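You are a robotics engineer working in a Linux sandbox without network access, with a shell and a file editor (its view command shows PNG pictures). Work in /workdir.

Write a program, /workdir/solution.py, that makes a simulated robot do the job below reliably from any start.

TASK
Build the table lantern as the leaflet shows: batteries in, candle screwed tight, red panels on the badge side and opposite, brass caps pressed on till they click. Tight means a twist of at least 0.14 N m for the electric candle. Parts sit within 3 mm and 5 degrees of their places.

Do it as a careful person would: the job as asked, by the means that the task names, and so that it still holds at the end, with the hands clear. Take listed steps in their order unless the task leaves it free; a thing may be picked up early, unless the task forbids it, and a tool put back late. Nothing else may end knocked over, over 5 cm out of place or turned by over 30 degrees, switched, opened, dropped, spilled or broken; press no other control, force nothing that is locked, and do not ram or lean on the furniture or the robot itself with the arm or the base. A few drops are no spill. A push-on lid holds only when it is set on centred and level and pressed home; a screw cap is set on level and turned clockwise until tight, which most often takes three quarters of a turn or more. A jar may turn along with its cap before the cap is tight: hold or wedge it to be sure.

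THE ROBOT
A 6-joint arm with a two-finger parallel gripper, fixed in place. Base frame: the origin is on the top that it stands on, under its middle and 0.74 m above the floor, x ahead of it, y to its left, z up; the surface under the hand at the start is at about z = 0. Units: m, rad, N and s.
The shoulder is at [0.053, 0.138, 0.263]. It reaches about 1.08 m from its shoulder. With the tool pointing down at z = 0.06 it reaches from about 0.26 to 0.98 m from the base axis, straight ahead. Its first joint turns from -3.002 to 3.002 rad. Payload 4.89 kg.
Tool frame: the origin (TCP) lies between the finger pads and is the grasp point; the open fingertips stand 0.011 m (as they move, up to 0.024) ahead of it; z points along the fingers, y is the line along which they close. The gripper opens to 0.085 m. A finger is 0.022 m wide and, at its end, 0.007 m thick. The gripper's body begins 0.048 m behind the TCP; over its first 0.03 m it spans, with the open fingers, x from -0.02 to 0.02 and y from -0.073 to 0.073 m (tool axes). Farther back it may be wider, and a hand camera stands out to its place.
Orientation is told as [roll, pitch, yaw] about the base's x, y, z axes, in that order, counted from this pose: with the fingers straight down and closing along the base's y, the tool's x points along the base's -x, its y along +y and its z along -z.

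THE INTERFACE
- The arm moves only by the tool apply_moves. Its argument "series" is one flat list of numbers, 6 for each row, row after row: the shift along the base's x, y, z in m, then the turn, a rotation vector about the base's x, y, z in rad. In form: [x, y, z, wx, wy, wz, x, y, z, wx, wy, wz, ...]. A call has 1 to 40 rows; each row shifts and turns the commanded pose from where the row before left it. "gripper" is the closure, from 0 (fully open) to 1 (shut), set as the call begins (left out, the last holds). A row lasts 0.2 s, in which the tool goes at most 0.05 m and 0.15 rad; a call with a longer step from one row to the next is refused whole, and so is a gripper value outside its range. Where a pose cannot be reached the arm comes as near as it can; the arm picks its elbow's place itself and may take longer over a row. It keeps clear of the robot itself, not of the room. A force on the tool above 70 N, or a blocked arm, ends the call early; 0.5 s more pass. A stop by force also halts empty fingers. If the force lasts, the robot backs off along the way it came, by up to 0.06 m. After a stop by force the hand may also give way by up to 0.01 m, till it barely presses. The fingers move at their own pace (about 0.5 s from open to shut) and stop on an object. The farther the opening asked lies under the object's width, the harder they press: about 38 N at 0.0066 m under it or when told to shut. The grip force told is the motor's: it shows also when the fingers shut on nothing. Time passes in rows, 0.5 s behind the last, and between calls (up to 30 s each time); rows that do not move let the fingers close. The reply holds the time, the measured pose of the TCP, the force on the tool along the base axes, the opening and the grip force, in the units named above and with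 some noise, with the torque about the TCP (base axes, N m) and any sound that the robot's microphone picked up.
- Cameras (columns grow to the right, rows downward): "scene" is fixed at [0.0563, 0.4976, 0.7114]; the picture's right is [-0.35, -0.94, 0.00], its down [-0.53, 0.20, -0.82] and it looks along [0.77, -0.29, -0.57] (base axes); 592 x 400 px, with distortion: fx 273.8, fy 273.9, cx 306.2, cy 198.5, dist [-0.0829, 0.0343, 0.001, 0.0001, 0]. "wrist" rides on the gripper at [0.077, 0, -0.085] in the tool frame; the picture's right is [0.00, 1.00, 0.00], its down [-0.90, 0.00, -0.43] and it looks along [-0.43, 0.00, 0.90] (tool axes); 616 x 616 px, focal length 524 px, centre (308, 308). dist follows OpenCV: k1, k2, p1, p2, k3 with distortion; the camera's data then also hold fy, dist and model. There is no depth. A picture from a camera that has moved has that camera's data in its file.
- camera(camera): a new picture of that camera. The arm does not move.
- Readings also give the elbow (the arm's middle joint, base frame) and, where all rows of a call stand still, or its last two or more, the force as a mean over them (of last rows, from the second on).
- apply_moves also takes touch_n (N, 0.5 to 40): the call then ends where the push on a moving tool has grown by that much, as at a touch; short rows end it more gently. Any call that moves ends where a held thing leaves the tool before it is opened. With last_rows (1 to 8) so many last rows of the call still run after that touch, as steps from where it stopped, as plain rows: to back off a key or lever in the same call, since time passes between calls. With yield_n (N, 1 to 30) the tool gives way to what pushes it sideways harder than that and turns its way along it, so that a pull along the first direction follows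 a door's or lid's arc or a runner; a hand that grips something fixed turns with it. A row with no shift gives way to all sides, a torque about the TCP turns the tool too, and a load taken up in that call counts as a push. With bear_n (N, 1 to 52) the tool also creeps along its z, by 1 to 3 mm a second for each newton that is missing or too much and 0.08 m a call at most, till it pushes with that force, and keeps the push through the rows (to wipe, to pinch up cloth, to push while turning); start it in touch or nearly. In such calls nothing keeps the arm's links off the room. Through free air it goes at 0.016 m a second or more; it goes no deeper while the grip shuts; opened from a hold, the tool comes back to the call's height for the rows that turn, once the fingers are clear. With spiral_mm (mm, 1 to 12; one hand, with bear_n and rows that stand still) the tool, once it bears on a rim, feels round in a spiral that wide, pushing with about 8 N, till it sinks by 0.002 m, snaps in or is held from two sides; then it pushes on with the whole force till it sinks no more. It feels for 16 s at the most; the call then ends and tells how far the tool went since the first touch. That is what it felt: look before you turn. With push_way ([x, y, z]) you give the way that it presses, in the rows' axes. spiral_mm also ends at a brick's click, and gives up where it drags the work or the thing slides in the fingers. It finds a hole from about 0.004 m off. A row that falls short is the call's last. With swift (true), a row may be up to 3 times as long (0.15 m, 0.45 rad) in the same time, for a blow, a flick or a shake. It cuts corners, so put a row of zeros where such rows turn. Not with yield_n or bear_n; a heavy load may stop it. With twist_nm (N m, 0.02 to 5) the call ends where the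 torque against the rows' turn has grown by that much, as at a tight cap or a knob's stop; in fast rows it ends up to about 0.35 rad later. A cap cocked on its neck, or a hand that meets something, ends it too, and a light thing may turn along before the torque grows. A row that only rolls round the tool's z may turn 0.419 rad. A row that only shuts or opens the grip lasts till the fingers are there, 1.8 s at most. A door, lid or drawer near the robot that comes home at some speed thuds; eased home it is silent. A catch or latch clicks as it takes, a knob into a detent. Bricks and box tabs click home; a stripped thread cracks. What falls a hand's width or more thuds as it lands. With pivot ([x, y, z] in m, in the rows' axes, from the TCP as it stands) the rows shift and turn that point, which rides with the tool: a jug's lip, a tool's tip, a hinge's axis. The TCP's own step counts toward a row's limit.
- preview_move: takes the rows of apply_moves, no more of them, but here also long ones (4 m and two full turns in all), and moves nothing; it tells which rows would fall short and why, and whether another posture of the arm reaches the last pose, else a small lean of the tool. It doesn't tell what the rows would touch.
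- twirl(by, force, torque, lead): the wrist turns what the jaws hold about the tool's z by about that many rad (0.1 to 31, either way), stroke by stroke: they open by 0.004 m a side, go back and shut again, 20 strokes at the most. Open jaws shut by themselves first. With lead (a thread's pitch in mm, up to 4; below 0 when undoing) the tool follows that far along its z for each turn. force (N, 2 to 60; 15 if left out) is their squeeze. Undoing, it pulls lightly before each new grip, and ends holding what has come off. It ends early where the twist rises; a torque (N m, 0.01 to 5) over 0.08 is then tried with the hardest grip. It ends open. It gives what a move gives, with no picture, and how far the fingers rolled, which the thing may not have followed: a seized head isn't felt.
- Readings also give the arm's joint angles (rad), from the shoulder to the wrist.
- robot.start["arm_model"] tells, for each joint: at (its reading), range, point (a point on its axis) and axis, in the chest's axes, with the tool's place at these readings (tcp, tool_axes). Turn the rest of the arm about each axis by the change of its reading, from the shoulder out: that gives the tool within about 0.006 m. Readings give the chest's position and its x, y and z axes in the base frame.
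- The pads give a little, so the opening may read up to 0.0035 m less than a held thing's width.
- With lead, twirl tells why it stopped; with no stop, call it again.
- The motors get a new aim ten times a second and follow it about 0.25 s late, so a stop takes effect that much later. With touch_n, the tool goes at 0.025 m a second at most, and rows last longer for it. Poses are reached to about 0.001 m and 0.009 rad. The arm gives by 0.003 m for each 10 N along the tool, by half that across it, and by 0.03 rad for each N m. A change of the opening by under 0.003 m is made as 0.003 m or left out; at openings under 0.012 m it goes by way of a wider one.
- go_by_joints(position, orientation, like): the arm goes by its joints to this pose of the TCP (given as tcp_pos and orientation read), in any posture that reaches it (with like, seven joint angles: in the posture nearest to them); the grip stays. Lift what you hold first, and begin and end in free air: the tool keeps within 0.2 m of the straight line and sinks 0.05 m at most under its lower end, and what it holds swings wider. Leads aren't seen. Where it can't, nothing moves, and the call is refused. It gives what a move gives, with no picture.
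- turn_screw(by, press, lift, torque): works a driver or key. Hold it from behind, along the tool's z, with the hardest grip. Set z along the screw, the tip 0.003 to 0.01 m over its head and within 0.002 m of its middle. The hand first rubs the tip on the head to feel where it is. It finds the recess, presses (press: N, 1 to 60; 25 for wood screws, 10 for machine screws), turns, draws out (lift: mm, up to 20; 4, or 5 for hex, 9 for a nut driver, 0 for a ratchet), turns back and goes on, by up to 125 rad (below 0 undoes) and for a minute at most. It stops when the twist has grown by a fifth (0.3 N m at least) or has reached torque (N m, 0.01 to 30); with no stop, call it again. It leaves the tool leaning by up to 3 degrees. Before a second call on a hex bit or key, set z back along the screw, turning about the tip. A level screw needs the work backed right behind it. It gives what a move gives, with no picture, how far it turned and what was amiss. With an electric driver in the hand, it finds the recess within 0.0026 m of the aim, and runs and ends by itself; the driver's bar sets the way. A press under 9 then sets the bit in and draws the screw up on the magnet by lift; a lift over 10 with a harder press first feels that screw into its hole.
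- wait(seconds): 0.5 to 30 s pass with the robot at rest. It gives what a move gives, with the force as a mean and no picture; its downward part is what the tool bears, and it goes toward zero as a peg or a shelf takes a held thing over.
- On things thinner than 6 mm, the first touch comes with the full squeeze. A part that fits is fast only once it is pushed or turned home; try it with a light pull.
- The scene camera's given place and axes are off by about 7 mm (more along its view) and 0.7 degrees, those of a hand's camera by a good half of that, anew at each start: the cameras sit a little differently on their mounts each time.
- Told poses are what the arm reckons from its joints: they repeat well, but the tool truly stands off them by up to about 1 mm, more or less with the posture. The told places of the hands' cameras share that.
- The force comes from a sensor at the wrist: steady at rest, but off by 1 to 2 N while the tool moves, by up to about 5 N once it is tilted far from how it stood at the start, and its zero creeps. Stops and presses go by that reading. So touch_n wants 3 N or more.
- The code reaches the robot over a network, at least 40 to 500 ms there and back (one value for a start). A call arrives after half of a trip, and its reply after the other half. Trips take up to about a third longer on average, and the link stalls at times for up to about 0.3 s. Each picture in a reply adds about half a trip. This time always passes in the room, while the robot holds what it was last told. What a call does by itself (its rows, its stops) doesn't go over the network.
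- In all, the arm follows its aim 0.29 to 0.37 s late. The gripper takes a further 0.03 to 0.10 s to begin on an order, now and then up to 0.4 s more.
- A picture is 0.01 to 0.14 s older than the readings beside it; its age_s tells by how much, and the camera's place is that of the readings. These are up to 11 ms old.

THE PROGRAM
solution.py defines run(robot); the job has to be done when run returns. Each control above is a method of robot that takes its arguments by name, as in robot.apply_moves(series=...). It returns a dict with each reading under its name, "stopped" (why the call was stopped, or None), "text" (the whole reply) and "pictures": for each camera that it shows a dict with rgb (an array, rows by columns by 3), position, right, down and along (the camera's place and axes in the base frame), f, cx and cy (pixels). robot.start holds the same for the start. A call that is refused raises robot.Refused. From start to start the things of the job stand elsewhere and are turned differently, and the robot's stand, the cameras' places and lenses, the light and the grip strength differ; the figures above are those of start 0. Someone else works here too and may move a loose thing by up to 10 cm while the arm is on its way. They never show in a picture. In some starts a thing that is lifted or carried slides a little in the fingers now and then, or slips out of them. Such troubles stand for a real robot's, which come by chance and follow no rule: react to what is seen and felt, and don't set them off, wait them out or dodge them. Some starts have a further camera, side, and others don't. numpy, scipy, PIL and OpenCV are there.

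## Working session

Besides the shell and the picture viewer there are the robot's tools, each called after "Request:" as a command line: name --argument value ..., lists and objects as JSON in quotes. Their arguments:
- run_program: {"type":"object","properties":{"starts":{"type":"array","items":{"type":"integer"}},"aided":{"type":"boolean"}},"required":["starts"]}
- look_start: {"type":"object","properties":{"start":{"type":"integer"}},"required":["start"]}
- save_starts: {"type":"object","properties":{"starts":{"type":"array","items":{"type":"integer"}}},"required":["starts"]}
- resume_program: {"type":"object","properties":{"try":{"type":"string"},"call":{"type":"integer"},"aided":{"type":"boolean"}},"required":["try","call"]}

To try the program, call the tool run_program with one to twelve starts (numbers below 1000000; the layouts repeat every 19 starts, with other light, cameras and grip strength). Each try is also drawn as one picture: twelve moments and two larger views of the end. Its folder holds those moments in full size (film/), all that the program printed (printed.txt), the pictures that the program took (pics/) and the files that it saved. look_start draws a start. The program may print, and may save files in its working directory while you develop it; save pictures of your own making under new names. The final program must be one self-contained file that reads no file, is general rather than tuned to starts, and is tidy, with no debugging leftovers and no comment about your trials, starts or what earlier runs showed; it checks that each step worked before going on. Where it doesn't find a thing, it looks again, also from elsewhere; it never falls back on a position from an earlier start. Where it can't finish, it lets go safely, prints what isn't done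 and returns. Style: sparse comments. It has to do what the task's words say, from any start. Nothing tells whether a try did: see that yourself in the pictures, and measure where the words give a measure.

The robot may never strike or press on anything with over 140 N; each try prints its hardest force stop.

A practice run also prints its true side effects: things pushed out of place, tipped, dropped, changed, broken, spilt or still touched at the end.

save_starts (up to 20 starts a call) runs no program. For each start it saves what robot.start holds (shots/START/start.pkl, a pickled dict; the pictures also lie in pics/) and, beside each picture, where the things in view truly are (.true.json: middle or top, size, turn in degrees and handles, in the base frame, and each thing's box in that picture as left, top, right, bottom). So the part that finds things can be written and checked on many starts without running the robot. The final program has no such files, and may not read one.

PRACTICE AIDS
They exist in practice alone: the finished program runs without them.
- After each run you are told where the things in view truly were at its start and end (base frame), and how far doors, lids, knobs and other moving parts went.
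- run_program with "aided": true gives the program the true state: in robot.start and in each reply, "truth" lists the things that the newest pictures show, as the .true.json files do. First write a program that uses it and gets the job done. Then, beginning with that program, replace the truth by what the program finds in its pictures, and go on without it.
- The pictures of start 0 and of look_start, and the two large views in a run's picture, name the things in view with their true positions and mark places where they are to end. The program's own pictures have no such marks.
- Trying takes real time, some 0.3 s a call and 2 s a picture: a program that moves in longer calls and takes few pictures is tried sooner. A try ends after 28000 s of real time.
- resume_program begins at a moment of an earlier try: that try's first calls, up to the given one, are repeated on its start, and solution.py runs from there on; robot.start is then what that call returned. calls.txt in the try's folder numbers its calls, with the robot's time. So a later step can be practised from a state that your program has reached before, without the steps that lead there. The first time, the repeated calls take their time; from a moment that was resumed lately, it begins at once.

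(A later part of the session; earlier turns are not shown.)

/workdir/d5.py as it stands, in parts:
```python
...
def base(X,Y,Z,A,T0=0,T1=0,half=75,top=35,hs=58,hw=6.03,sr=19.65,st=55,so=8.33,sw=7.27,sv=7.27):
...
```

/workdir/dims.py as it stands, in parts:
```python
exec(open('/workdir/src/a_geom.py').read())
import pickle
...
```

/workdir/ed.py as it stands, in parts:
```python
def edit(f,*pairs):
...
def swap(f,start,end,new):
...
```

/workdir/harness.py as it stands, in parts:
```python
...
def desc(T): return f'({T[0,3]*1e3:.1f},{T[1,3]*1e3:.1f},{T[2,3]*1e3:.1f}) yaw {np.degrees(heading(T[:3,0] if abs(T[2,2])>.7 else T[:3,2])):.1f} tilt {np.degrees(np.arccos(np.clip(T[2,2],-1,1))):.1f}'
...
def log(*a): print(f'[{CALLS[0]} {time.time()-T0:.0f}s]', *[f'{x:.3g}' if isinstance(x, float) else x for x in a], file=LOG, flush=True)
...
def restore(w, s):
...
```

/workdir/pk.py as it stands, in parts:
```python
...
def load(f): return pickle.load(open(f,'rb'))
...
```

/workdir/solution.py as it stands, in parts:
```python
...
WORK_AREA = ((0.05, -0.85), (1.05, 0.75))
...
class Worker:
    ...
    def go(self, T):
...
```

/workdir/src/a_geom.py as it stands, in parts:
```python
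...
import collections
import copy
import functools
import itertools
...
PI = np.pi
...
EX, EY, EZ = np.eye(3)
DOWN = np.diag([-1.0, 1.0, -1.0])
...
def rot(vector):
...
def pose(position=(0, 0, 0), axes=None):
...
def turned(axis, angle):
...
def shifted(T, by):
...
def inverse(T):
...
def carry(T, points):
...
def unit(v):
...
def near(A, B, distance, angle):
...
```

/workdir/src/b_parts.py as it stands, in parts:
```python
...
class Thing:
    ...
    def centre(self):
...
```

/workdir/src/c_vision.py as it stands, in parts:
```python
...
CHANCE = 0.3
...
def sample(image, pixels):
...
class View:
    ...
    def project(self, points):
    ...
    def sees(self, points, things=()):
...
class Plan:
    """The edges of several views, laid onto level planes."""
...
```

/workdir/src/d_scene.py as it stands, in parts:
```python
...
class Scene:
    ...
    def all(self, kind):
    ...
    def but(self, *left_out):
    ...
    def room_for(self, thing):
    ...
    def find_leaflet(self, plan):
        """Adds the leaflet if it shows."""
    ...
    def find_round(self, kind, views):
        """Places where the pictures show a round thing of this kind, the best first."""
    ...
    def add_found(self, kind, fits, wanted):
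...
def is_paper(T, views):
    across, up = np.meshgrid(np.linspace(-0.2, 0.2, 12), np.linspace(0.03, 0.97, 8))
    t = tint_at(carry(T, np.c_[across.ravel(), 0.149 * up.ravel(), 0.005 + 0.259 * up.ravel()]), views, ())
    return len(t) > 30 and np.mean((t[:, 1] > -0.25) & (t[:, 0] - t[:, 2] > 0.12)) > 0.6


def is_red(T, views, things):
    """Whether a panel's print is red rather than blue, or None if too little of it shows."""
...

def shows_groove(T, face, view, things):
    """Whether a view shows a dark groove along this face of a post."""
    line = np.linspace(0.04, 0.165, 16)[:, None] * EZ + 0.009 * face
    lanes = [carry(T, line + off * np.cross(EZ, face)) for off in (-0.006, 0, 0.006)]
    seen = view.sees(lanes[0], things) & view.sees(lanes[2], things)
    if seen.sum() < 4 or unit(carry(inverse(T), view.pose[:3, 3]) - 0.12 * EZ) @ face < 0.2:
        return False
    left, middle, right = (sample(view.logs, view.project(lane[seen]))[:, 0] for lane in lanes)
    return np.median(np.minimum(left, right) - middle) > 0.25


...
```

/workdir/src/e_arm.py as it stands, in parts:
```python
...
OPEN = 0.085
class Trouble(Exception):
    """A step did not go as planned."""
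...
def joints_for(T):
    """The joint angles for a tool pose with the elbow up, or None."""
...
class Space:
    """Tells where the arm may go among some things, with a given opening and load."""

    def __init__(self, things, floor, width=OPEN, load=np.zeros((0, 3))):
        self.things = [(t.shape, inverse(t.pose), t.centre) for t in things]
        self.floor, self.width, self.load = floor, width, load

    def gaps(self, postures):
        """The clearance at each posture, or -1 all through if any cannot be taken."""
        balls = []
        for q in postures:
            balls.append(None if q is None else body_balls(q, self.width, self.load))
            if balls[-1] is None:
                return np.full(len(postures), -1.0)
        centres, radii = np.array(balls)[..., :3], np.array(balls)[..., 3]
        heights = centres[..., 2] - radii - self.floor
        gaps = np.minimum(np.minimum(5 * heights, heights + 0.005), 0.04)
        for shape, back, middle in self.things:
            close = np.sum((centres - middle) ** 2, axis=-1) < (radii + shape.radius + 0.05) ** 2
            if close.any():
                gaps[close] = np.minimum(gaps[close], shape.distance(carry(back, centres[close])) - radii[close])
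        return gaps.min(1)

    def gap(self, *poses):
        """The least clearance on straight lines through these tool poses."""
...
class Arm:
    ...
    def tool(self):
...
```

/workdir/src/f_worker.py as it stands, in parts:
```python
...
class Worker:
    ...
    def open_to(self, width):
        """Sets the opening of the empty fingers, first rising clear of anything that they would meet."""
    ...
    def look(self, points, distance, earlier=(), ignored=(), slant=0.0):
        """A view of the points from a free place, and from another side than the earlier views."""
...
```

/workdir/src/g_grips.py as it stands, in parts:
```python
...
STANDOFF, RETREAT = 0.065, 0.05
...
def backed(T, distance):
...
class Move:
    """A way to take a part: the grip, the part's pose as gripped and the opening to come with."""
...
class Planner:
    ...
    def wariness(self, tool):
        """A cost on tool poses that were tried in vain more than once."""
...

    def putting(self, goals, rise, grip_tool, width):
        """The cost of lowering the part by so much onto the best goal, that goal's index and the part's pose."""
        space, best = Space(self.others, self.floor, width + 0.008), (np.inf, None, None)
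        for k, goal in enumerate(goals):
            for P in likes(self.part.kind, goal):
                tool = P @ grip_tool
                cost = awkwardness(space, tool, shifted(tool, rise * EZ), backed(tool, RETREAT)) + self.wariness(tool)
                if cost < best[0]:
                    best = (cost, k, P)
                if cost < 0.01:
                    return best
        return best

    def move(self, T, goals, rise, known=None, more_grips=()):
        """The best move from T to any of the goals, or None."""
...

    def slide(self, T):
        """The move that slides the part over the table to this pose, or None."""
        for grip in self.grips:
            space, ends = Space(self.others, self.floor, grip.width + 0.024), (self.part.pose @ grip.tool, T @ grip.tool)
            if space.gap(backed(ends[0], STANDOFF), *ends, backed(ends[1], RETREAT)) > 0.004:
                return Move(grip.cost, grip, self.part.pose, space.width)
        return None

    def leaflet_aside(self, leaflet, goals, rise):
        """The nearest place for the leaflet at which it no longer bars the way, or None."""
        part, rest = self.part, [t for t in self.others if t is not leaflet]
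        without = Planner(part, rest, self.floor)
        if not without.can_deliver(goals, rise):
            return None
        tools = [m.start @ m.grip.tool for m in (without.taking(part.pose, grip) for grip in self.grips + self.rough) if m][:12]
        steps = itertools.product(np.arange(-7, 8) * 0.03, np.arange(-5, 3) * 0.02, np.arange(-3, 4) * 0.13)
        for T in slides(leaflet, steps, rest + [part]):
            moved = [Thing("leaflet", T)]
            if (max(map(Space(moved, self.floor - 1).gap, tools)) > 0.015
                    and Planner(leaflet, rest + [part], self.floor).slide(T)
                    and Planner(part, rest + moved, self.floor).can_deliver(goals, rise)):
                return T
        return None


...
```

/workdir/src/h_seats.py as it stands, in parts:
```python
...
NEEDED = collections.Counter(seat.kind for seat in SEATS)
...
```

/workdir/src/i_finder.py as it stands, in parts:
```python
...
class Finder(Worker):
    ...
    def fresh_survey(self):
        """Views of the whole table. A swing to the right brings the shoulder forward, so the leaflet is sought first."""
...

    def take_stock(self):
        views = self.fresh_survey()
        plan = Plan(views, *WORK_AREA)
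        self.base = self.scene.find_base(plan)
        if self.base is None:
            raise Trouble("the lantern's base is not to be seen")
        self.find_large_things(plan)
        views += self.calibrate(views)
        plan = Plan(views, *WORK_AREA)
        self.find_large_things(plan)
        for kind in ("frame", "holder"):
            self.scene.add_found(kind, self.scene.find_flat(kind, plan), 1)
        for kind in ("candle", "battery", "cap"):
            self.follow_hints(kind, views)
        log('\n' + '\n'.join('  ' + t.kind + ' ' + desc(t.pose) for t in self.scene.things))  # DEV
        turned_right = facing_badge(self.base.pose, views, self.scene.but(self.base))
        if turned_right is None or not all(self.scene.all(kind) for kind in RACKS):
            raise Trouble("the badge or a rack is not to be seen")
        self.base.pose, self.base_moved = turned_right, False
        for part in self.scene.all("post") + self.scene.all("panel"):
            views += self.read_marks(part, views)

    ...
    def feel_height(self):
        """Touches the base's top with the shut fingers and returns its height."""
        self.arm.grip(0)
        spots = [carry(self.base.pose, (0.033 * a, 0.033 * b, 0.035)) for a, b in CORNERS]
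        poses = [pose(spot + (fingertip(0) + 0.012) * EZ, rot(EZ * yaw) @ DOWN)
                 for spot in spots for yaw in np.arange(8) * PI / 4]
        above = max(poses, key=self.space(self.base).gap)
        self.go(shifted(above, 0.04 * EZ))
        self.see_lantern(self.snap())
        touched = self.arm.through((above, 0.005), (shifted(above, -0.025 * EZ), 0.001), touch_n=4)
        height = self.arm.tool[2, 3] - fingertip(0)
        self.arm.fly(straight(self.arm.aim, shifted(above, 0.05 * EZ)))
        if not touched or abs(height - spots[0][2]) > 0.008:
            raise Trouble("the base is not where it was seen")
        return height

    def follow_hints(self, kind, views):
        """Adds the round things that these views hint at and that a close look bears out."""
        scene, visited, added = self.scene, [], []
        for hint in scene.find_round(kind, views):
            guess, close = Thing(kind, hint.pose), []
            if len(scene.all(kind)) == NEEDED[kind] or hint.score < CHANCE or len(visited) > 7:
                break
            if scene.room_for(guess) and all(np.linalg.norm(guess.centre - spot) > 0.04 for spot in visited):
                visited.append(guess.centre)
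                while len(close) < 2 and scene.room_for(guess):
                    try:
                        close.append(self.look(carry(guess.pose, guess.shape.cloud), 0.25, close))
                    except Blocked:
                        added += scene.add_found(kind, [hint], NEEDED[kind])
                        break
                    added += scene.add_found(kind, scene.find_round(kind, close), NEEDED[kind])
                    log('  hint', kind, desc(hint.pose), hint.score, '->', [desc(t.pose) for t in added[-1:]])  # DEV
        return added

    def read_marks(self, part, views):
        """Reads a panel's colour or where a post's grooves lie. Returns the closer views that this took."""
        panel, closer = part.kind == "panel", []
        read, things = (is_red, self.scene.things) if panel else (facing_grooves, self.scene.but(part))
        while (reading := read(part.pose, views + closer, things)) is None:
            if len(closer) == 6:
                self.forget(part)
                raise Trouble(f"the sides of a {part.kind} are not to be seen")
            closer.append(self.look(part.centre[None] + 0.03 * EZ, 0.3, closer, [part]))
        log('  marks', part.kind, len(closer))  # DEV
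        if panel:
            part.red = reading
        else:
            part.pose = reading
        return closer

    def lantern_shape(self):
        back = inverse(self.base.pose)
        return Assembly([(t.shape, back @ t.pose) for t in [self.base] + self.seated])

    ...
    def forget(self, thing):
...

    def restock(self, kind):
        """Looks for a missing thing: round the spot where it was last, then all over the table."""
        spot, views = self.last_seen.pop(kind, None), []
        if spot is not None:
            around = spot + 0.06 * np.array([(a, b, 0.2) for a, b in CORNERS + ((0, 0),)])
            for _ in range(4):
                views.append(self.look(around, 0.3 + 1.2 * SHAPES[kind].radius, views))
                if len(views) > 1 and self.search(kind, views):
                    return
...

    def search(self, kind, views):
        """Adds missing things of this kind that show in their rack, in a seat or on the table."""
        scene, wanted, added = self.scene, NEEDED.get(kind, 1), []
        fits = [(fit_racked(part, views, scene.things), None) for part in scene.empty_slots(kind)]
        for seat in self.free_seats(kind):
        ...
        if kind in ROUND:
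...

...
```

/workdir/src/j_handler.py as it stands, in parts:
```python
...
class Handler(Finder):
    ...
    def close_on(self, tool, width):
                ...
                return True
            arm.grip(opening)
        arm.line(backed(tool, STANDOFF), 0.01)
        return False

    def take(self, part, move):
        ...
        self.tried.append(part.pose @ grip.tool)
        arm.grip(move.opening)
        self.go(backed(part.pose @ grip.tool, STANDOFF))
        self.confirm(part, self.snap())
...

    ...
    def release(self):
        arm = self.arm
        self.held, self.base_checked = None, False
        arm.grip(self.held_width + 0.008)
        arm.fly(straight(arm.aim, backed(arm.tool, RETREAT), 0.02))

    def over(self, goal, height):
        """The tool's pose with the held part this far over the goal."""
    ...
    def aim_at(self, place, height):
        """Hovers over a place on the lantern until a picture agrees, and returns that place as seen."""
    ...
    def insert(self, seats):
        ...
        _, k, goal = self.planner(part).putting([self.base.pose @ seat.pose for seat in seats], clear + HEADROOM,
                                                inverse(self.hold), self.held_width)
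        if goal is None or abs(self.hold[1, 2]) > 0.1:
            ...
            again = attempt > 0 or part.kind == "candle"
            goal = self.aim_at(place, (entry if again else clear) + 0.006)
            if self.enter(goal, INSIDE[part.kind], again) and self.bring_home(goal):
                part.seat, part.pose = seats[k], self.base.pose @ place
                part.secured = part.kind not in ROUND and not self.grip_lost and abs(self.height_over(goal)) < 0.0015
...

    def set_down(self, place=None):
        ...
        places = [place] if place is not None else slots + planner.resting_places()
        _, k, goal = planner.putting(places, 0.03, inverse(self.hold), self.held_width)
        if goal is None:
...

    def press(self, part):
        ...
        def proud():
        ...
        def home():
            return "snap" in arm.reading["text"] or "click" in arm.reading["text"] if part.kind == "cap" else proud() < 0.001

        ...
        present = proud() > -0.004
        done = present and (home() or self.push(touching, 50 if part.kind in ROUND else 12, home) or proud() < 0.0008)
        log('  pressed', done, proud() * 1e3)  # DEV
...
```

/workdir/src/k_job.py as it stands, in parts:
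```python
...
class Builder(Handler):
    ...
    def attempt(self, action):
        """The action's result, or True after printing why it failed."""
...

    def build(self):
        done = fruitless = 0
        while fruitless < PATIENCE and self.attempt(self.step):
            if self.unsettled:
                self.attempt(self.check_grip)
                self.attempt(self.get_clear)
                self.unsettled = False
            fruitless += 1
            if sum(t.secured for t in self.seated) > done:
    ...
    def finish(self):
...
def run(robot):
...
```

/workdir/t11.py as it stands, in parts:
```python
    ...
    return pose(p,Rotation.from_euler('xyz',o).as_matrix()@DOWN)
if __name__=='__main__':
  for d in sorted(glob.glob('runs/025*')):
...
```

```bash
cd /workdir && python3 - <<'EOF'
from ed import *
edit('src/d_scene.py',
('''    return len(t) > 30 and np.mean((t[:, 1] > -0.25) & (t[:, 0] - t[:, 2] > 0.12)) > 0.6''','''    return len(t) > 30 and np.mean((t[:, 1] > -0.65) & (np.abs(t[:, 0] - t[:, 2] - 0.47) < 0.28)) > 0.5'''))
swap('src/d_scene.py','def shows_groove',None,'''def grooved(T, face, views, things):
    """1 where the views show a dark groove along this face of a post, -1 where they show none, else 0."""
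    line = np.linspace(0.04, 0.165, 16)[:, None] * EZ + 0.009 * face
    lanes, darkness = [carry(T, line + off * np.cross(EZ, face)) for off in (-0.006, 0, 0.006)], []
    for view in views:
        seen = view.sees(lanes[0], things) & view.sees(lanes[2], things)
        if seen.sum() > 3 and unit(carry(inverse(T), view.pose[:3, 3]) - 0.12 * EZ) @ face > 0.2:
            left, middle, right = (sample(view.logs, view.project(lane[seen]))[:, 0] for lane in lanes)
            darkness.append(np.median(np.minimum(left, right) - middle))
    return np.sign(max(darkness, default=0.25) - 0.25)


def facing_grooves(T, views, things, both):
    """A post's pose, turned by quarters to suit its grooves, or None if in doubt or if not both show as asked."""
    seen = np.array([grooved(T, face, views, things) for face in (EX, EY, -EX, -EY)])
    turns = [k for k in range(4) if np.all(seen * np.roll((1, 1, -1, -1), k) >= 0)]
    return T @ turned(EZ, turns[0] * PI / 2) if len(turns) == 1 and np.sum(seen > 0) > both else None
''')
swap('src/i_finder.py','    def follow_hints','    def lantern_shape','''    def follow_hints(self, kind, views):
        """Adds the round things that these views hint at and that close looks from two sides bear out."""
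        scene, visited, added = self.scene, [], []
        for hint in scene.find_round(kind, views):
            guess, close = Thing(kind, hint.pose), []
            if len(scene.all(kind)) == NEEDED[kind] or hint.score < CHANCE or len(visited) > 7:
                break
            if scene.room_for(guess) and all(np.linalg.norm(guess.centre - spot) > 0.04 for spot in visited):
                visited.append(guess.centre)
                with contextlib.suppress(Blocked):
                    for _ in range(2):
                        close.append(self.look(carry(guess.pose, guess.shape.cloud), 0.25, close))
                fits = [f for f in scene.find_round(kind, close) if near(f.pose, hint.pose, 0.1, 4)] + [hint]
                added += scene.add_found(kind, fits, NEEDED[kind])
                log('  hint', kind, desc(hint.pose), hint.score, '->', fits[0].score, [desc(t.pose) for t in added[-1:]])  # DEV
        return added

    def read_marks(self, part, views):
        """Reads a panel's colour or where a post's grooves lie. Returns the closer views that this took."""
        closer = []
        while len(closer) < 6:
            if part.kind == "panel":
                reading = part.red = is_red(part.pose, views + closer, self.scene.things)
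            else:
                reading = facing_grooves(part.pose, views + closer, self.scene.but(part), both=len(closer) < 3)
                part.pose = part.pose if reading is None else reading
            if reading is not None:
                log('  marks', part.kind, len(closer))  # DEV
                return closer
            closer.append(self.look(part.centre[None] + 0.03 * EZ, 0.3, closer, [part]))
        self.forget(part)
        raise Trouble(f"the sides of a {part.kind} are not to be seen")

''')
edit('src/a_geom.py',('import copy\n','import contextlib\nimport copy\n'))
edit('src/i_finder.py',
('''        scene, wanted, added = self.scene, NEEDED.get(kind, 1), []
''','''        scene, wanted, added = self.scene, NEEDED[kind], []
'''),
('''        spot, views = self.last_seen.pop(kind, None), []
        if spot is not None:
''','''        spot, views = self.last_seen.pop(kind, None), []
        if kind == "leaflet":
            return self.find_leaflet()
        if spot is not None:
'''),
('''    def restock(''','''    def find_leaflet(self):
        views = self.fresh_survey()
        self.scene.things = self.scene.but(*self.scene.all("leaflet"))
        self.scene.find_leaflet(Plan(views, *WORK_AREA))

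    def restock('''),
('''        self.arm.grip(0)
''','''        self.open_to(0)
'''))
edit('src/e_arm.py',
('''    def __init__(self, things, floor, width=OPEN, load=np.zeros((0, 3))):''','''    def __init__(self, things, floor, width=OPEN, load=np.zeros((0, 3)), slack=0.0):'''),
('''self.floor, self.width, self.load = floor, width, load''','''self.floor, self.width, self.load, self.slack = floor, width, load, slack'''),
('return gaps.min(1)','return gaps.min(1) + self.slack'))
edit('src/g_grips.py',
('def putting(self, goals, rise, grip_tool, width):','def putting(self, goals, rise, grip_tool, width, slack=0.0):'),
('self.floor, width + 0.008), (np.inf','self.floor, width + 0.008, slack=slack), (np.inf'))
swap('src/g_grips.py','    def slide(self','    def leaflet_aside','''    def slide(self, T):
        """The best move that slides the part over the table to this pose, or None."""
        best, least = None, np.inf
        for grip in self.grips:
            space, ends = Space(self.others, self.floor, grip.width + 0.024), (self.part.pose @ grip.tool, T @ grip.tool)
            stations = [backed(ends[0], STANDOFF), *ends, backed(ends[1], RETREAT)]
            if grip.cost < least and space.gap(*stations) > 0.004:
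                own = [Space([Thing(self.part.kind, P)], self.floor, space.width).gap(*pair)
                       for P, pair in ((self.part.pose, stations[:2]), (T, stations[2:]))]
                cost = grip.cost + self.wariness(ends[0]) + 3 * max(-0.3 - joints_for(stations[0])[1], 0)
                if cost < least and min(own) > 0:
                    best, least = Move(cost, grip, self.part.pose, space.width), cost
        return best

''')
edit('src/j_handler.py',
('''        arm.grip(move.opening)
        self.go(backed(part.pose''','''        self.open_to(move.opening)
        self.go(backed(part.pose'''),
('''        arm = self.arm
        arm.grip(0)
        ridge''','''        arm = self.arm
        self.open_to(0)
        ridge'''),
('''        arm.grip(opening)

        def stroke''','''        self.open_to(opening)

        def stroke'''),
('''        arm.grip(move.opening)
        self.go(backed(thing.pose''','''        self.tried.append(thing.pose @ move.grip.tool)
        self.open_to(move.opening)
        self.go(backed(thing.pose'''),
('''                                                inverse(self.hold), self.held_width)''','''                                                inverse(self.hold), self.held_width, 0.002)'''),
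('''0.03, inverse(self.hold), self.held_width)''','''0.03, inverse(self.hold), self.held_width, 0.002)'''),
('''            goal = self.aim_at(place, (entry if again else clear) + 0.006)
''','''            goal = self.aim_at(place, (entry if again else clear) + 0.006)
            self.arm.clicked = False
'''),
('''            return "snap" in arm.reading["text"] or "click" in arm.reading["text"] if part.kind == "cap" else proud() < 0.001''','''            return arm.clicked and proud() < 0.0016 if part.kind == "cap" else proud() < 0.001'''),
('or proud() < 0.0008)','or proud() < 0.0012)'))
edit('src/k_job.py',
('''            if self.unsettled:
                self.attempt(self.check_grip)
                self.attempt(self.get_clear)
                self.unsettled = False
''','''            if self.unsettled or self.arm.leant:
                self.recover()
'''),
('''    def build(self)''','''    def recover(self):
        """Takes stock after a setback. Where the arm has touched something, the leaflet's place is in doubt."""
        self.attempt(self.check_grip)
        self.attempt(self.get_clear)
        if self.arm.leant:
            self.attempt(self.withdraw)
            self.last_seen["leaflet"] = None
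        self.unsettled = self.arm.leant = False

    def build(self)'''))
EOF
cat > dry.py <<'EOF'
"""dry.py [-v] run... : plan the whole job offline from a run's first full state"""
from wk import *
import wk,dev,traceback
LOGS=[]
dev.log=lambda *a: LOGS.append(a)
class Fake:
    class Refused(Exception): pass
    def __init__(s,T): s.T=T; s.w=.085; s.start=s.read(); s.next=0; s.q=[]
    def read(s,stopped=None):
        return dict(tcp_pos=s.T[:3,3].copy(),orientation=Rotation.from_matrix(s.T[:3,:3]@DOWN).as_euler('xyz'),width=s.w,contact_force=[0,0,0],torque=[0,0,0],stopped=stopped,text='')
    def apply_moves(s,series,gripper=None,**k):
        for r in np.reshape(series,(-1,6)): s.T=pose(s.T[:3,3]+r[:3],rot(r[3:])@s.T[:3,:3]); q=joints_for(s.T); s.q+=[q]*(q is not None)
        if gripper is not None: s.w=max((1-gripper)*OPEN,s.next); s.next=0
        return s.read()
class Dry(Builder):
    def snap(s):
        if s.held: s.held.pose=s.arm.tool@s.hold
        class V:
            def without_load(s): return s
        return V()
    def confirm(s,*a): pass
    def see_hold(s,*a): pass
    def see_lantern(s,v): return s.base.pose
    def find_lantern(s): s.base_moved=False
    def close_on(s,tool,width): s.arm.robot.next=width; return super().close_on(tool,width)
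    def lower(s,goal,*st): s.arm.line(s.over(goal,max(st[-1][0],0)))
    def push(s,t,*a): return True
    def screw(s,c):
        s.close_on,keep=(lambda *a:1/0),s.close_on
        try: super().screw(c)
        except ZeroDivisionError: pass
        finally: s.close_on=keep
    def press(s,part):
        th=s.arm.through; s.arm.through=lambda *st,**k: th((shifted(st[-1][0],.008*EZ),.04))
        try: super().press(part)
        finally: s.arm.through=th
def first_state(run):
    for f in sorted(glob.glob(f'runs/{run}*/st*.pkl')):
        s=pickle.load(open(f,'rb'))
        if 'take_stock' not in s['chores']: return s
def dry(s,change=None):
    LOGS.clear(); w=Dry(Fake(np.array(s['aim']))); restore(w,s); t=time.time(); w.arm.robot.w=0
    if change: change(w)
    import io,contextlib; o=io.StringIO()
    with contextlib.redirect_stdout(o):
        try: w.build(); w.finish()
        except Exception as e: print(traceback.format_exc()[-400:])
    q=np.array(w.arm.robot.q); c=collections.Counter(a[0] for a in LOGS)
    return f"{time.time()-t:.0f}s down {c['DOWN']} slide {[a[1] for a in LOGS if a[0]=='SLIDE']} q {q.min(0)[:2].round(1)} {dict(collections.Counter(o.getvalue().strip().split(chr(10))))}"
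if __name__=='__main__':
    for r in sys.argv[1:]:
        if r=='-v': continue
        print(r,dry(first_state(r)),flush=True)
        if '-v' in sys.argv:
            for a in LOGS:
                if a[0][0]!=' ': print(*a)
EOF
(python3 dry.py 025_start38 025_start39 025_start40 025_start42 025_start43 025_start44 025_start45 > o1.txt 2>&1 &  python3 dry.py 025_start46 026_start47 026_start48 026_start50 026_start51 026_start52 026_start53 026_start56 > o2.txt 2>&1; wait); cat o1.txt o2.txt
```

```text
025_start38 4s down 0 slide [] q [-0.2  0.3] {'dth): s.arm.robot.next=width; return super().close_on(tool,width)': 1, '                                                               ~~~~~~~~~~~~~~~~^^^^^^^^^^^^': 1, '  File "/workdir/src/j_handler.py", line 19, in close_on': 1, "    log('  gripped', arm.width, diff(inverse(tool) @ arm.tool), arm.force, arm.reading['grasp_force'])  # DEV": 1, '                                ^^^^': 1, "NameError: name 'diff' is not defined": 1}
025_start39 3s down 0 slide [] q [-0.7  0.5] {'dth): s.arm.robot.next=width; return super().close_on(tool,width)': 1, '                                                               ~~~~~~~~~~~~~~~~^^^^^^^^^^^^': 1, '  File "/workdir/src/j_handler.py", line 19, in close_on': 1, "    log('  gripped', arm.width, diff(inverse(tool) @ arm.tool), arm.force, arm.reading['grasp_force'])  # DEV": 1, '                                ^^^^': 1, "NameError: name 'diff' is not defined": 1}
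025_start40 2s down 0 slide [] q [-0.8  0.6] {'dth): s.arm.robot.next=width; return super().close_on(tool,width)': 1, '                                                               ~~~~~~~~~~~~~~~~^^^^^^^^^^^^': 1, '  File "/workdir/src/j_handler.py", line 19, in close_on': 1, "    log('  gripped', arm.width, diff(inverse(tool) @ arm.tool), arm.force, arm.reading['grasp_force'])  # DEV": 1, '                                ^^^^': 1, "NameError: name 'diff' is not defined": 1}
025_start42 2s down 0 slide [] q [-0.6  0.9] {'dth): s.arm.robot.next=width; return super().close_on(tool,width)': 1, '                                                               ~~~~~~~~~~~~~~~~^^^^^^^^^^^^': 1, '  File "/workdir/src/j_handler.py", line 19, in close_on': 1, "    log('  gripped', arm.width, diff(inverse(tool) @ arm.tool), arm.force, arm.reading['grasp_force'])  # DEV": 1, '                                ^^^^': 1, "NameError: name 'diff' is not defined": 1}
025_start43 0s down 0 slide [] q [-0.8  0.5] {'dth): s.arm.robot.next=width; return super().close_on(tool,width)': 1, '                                                               ~~~~~~~~~~~~~~~~^^^^^^^^^^^^': 1, '  File "/workdir/src/j_handler.py", line 19, in close_on': 1, "    log('  gripped', arm.width, diff(inverse(tool) @ arm.tool), arm.force, arm.reading['grasp_force'])  # DEV": 1, '                                ^^^^': 1, "NameError: name 'diff' is not defined": 1}
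025_start44 0s down 0 slide [] q [-0.7  0.9] {'dth): s.arm.robot.next=width; return super().close_on(tool,width)': 1, '                                                               ~~~~~~~~~~~~~~~~^^^^^^^^^^^^': 1, '  File "/workdir/src/j_handler.py", line 19, in close_on': 1, "    log('  gripped', arm.width, diff(inverse(tool) @ arm.tool), arm.force, arm.reading['grasp_force'])  # DEV": 1, '                                ^^^^': 1, "NameError: name 'diff' is not defined": 1}
025_start45 4s down 0 slide [] q [-0.9 -0.1] {'dth): s.arm.robot.next=width; return super().close_on(tool,width)': 1, '                                                               ~~~~~~~~~~~~~~~~^^^^^^^^^^^^': 1, '  File "/workdir/src/j_handler.py", line 19, in close_on': 1, "    log('  gripped', arm.width, diff(inverse(tool) @ arm.tool), arm.force, arm.reading['grasp_force'])  # DEV": 1, '                                ^^^^': 1, "NameError: name 'diff' is not defined": 1}
025_start46 4s down 0 slide [] q [-0.6  0.7] {'dth): s.arm.robot.next=width; return super().close_on(tool,width)': 1, '                                                               ~~~~~~~~~~~~~~~~^^^^^^^^^^^^': 1, '  File "/workdir/src/j_handler.py", line 19, in close_on': 1, "    log('  gripped', arm.width, diff(inverse(tool) @ arm.tool), arm.force, arm.reading['grasp_force'])  # DEV": 1, '                                ^^^^': 1, "NameError: name 'diff' is not defined": 1}
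026_start47 3s down 0 slide [] q [-1.   0.7] {'dth): s.arm.robot.next=width; return super().close_on(tool,width)': 1, '                                                               ~~~~~~~~~~~~~~~~^^^^^^^^^^^^': 1, '  File "/workdir/src/j_handler.py", line 19, in close_on': 1, "    log('  gripped', arm.width, diff(inverse(tool) @ arm.tool), arm.force, arm.reading['grasp_force'])  # DEV": 1, '                                ^^^^': 1, "NameError: name 'diff' is not defined": 1}
026_start48 3s down 0 slide [] q [-0.5  0. ] {'dth): s.arm.robot.next=width; return super().close_on(tool,width)': 1, '                                                               ~~~~~~~~~~~~~~~~^^^^^^^^^^^^': 1, '  File "/workdir/src/j_handler.py", line 19, in close_on': 1, "    log('  gripped', arm.width, diff(inverse(tool) @ arm.tool), arm.force, arm.reading['grasp_force'])  # DEV": 1, '                                ^^^^': 1, "NameError: name 'diff' is not defined": 1}
026_start50 1s down 0 slide ['base'] q [-0.7  0.1] {'dth): s.arm.robot.next=width; return super().close_on(tool,width)': 1, '                                                               ~~~~~~~~~~~~~~~~^^^^^^^^^^^^': 1, '  File "/workdir/src/j_handler.py", line 19, in close_on': 1, "    log('  gripped', arm.width, diff(inverse(tool) @ arm.tool), arm.force, arm.reading['grasp_force'])  # DEV": 1, '                                ^^^^': 1, "NameError: name 'diff' is not defined": 1}
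026_start51 0s down 0 slide [] q [-0.6  0.1] {'dth): s.arm.robot.next=width; return super().close_on(tool,width)': 1, '                                                               ~~~~~~~~~~~~~~~~^^^^^^^^^^^^': 1, '  File "/workdir/src/j_handler.py", line 19, in close_on': 1, "    log('  gripped', arm.width, diff(inverse(tool) @ arm.tool), arm.force, arm.reading['grasp_force'])  # DEV": 1, '                                ^^^^': 1, "NameError: name 'diff' is not defined": 1}
026_start52 3s down 0 slide [] q [-0.5  0.2] {'dth): s.arm.robot.next=width; return super().close_on(tool,width)': 1, '                                                               ~~~~~~~~~~~~~~~~^^^^^^^^^^^^': 1, '  File "/workdir/src/j_handler.py", line 19, in close_on': 1, "    log('  gripped', arm.width, diff(inverse(tool) @ arm.tool), arm.force, arm.reading['grasp_force'])  # DEV": 1, '                                ^^^^': 1, "NameError: name 'diff' is not defined": 1}
026_start53 0s down 0 slide [] q [-0.6  0.2] {'dth): s.arm.robot.next=width; return super().close_on(tool,width)': 1, '                                                               ~~~~~~~~~~~~~~~~^^^^^^^^^^^^': 1, '  File "/workdir/src/j_handler.py", line 19, in close_on': 1, "    log('  gripped', arm.width, diff(inverse(tool) @ arm.tool), arm.force, arm.reading['grasp_force'])  # DEV": 1, '                                ^^^^': 1, "NameError: name 'diff' is not defined": 1}
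026_start56 3s down 0 slide [] q [-0.4  0.2] {'dth): s.arm.robot.next=width; return super().close_on(tool,width)': 1, '                                                               ~~~~~~~~~~~~~~~~^^^^^^^^^^^^': 1, '  File "/workdir/src/j_handler.py", line 19, in close_on': 1, "    log('  gripped', arm.width, diff(inverse(tool) @ arm.tool), arm.force, arm.reading['grasp_force'])  # DEV": 1, '                                ^^^^': 1, "NameError: name 'diff' is not defined": 1}
```

```bash
cd /workdir && ls && wc -l src/*.py && cat dry.py && cat wk.py && cat build.py && cat full.py
```

```text
base0.py
build.py
cal1.npy
d1.py
d2.py
d3.py
d4.py
d5.py
d6.py
dev.py
dims.py
dry.py
ed.py
full.py
harness.py
hd.py
lg.sh
log.txt
mont.py
o1.txt
o2.txt
pics
pk.py
probe_self.py
raw.sh
raw.txt
runs
self2.pkl
shots
solution.py
src
src_bak_026
start0
sv.py
t1.py
t10.py
t11.py
t12.py
t13.py
t14.py
t15.py
t16.py
t17.py
t18.py
t19.py
t2.py
t20.py
t21.py
t3.py
t4.py
t5.py
t6.py
t7.py
t8.py
t9.py
v
wk.py
x1.py
x2.py
x3.py
x4.py
   216 src/a_geom.py
   136 src/b_parts.py
   273 src/c_vision.py
   244 src/d_scene.py
   283 src/e_arm.py
    84 src/f_worker.py
   239 src/g_grips.py
    55 src/h_seats.py
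   236 src/i_finder.py
   292 src/j_handler.py
   141 src/k_job.py
  2199 total
"""dry.py [-v] run... : plan the whole job offline from a run's first full state"""
from wk import *
import wk,dev,traceback
LOGS=[]
dev.log=lambda *a: LOGS.append(a)
class Fake:
    class Refused(Exception): pass
    def __init__(s,T): s.T=T; s.w=.085; s.start=s.read(); s.next=0; s.q=[]
    def read(s,stopped=None):
        return dict(tcp_pos=s.T[:3,3].copy(),orientation=Rotation.from_matrix(s.T[:3,:3]@DOWN).as_euler('xyz'),width=s.w,contact_force=[0,0,0],torque=[0,0,0],stopped=stopped,text='')
    def apply_moves(s,series,gripper=None,**k):
        for r in np.reshape(series,(-1,6)): s.T=pose(s.T[:3,3]+r[:3],rot(r[3:])@s.T[:3,:3]); q=joints_for(s.T); s.q+=[q]*(q is not None)
        if gripper is not None: s.w=max((1-gripper)*OPEN,s.next); s.next=0
        return s.read()
class Dry(Builder):
    def snap(s):
        if s.held: s.held.pose=s.arm.tool@s.hold
        class V:
            def without_load(s): return s
        return V()
    def confirm(s,*a): pass
    def see_hold(s,*a): pass
    def see_lantern(s,v): return s.base.pose
    def find_lantern(s): s.base_moved=False
    def close_on(s,tool,width): s.arm.robot.next=width; return super().close_on(tool,width)
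    def lower(s,goal,*st): s.arm.line(s.over(goal,max(st[-1][0],0)))
    def push(s,t,*a): return True
    def screw(s,c):
        s.close_on,keep=(lambda *a:1/0),s.close_on
        try: super().screw(c)
        except ZeroDivisionError: pass
        finally: s.close_on=keep
    def press(s,part):
        th=s.arm.through; s.arm.through=lambda *st,**k: th((shifted(st[-1][0],.008*EZ),.04))
        try: super().press(part)
        finally: s.arm.through=th
def first_state(run):
    for f in sorted(glob.glob(f'runs/{run}*/st*.pkl')):
        s=pickle.load(open(f,'rb'))
        if 'take_stock' not in s['chores']: return s
def dry(s,change=None):
    LOGS.clear(); w=Dry(Fake(np.array(s['aim']))); restore(w,s); t=time.time(); w.arm.robot.w=0
    if change: change(w)
    import io,contextlib; o=io.StringIO()
    with contextlib.redirect_stdout(o):
        try: w.build(); w.finish()
        except Exception as e: print(traceback.format_exc()[-400:])
    q=np.array(w.arm.robot.q); c=collections.Counter(a[0] for a in LOGS)
    return f"{time.time()-t:.0f}s down {c['DOWN']} slide {[a[1] for a in LOGS if a[0]=='SLIDE']} q {q.min(0)[:2].round(1)} {dict(collections.Counter(o.getvalue().strip().split(chr(10))))}"
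if __name__=='__main__':
    for r in sys.argv[1:]:
        if r=='-v': continue
        print(r,dry(first_state(r)),flush=True)
        if '-v' in sys.argv:
            for a in LOGS:
                if a[0][0]!=' ': print(*a)
from sv import *
import re
_h=open('harness.py').read()
exec(_h[_h.index('def restore'):]); exec(_h[_h.index('def diff'):_h.index('T0 =')])
class FakeRobot:
    class Refused(Exception): pass
def worker(run,n):
    d=glob.glob(f'/workdir/runs/{run}*')[0]; f=glob.glob(f'{d}/st{n:03d}.pkl')
    s=pickle.load(open(f[0],'rb')) if f else pickle.load(open(f'{d}/v{n:03d}.pkl','rb'))['state']
    l=[l for l in open(d+'/raw.txt') if int(l.split()[0])<=n][-1]
    A=np.array(s['aim']); r=FakeRobot(); r.start=dict(tcp_pos=A[:3,3],orientation=Rotation.from_matrix(A[:3,:3]@DOWN).as_euler('xyz'),width=float(re.search(r' w ([-\d.]+)',l)[1]),contact_force=[0,0,0])
    w=Builder(r); restore(w,s); return w
def nearest(w,T,width=None,k=3):
    sp=w.space(); b=body_balls(joints_for(T),width or sp.width,sp.load); out=[]
    for t in w.scene.but(w.held):
        g=t.shape.distance(carry(inverse(t.pose),b[:,:3]))-b[:,3]; i=g.argmin(); out.append((round(g[i]*1e3,1),t.kind,int(i-len(b)),b[i].round(3)))
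    return sorted(out,key=lambda o:o[0])[:k]
"""build.py [final | script.py [run_dir call]]"""
import glob,sys,pickle,re
s=''.join(open(f).read() for f in sorted(glob.glob('/workdir/src/[a-y]_*.py')))
a=sys.argv[1:]
if not a or a[0]=='final':
    s=''.join(l for l in s.splitlines(True) if not l.rstrip().endswith('# DEV'))
else:
    s+='\n\n'+open('/workdir/harness.py').read()
    if len(a)>1:
        d=glob.glob(f'/workdir/runs/{a[1]}*')[0]; n=int(a[2])
        f=glob.glob(f'{d}/st{n:03d}.pkl'); st=pickle.load(open(f[0],'rb')) if f else pickle.load(open(f'{d}/v{n:03d}.pkl','rb'))['state']
        s+=f'\nSTATE={st!r}\nCALLS[0]={n}\n'
    else: s+='\nSTATE=None\n'
    s+=open(a[0]).read()
open('/workdir/solution.py','w').write(s)
def run(robot):
    w = Builder(Counted(robot))
    if STATE: restore(w, STATE)
    att = w.attempt; n = [0]
    def attempt(a):
        r = att(a); n[0] += w.unsettled and a == w.step
        if n[0] > 6: raise SystemError('dev stop')
        return r
    w.attempt = attempt
    try:
        w.build(); w.finish()
    except SystemError: pass
    except Exception:
        log(traceback.format_exc()); raise
    log('END', w.arm.reading['time_s'], time.process_time())
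```

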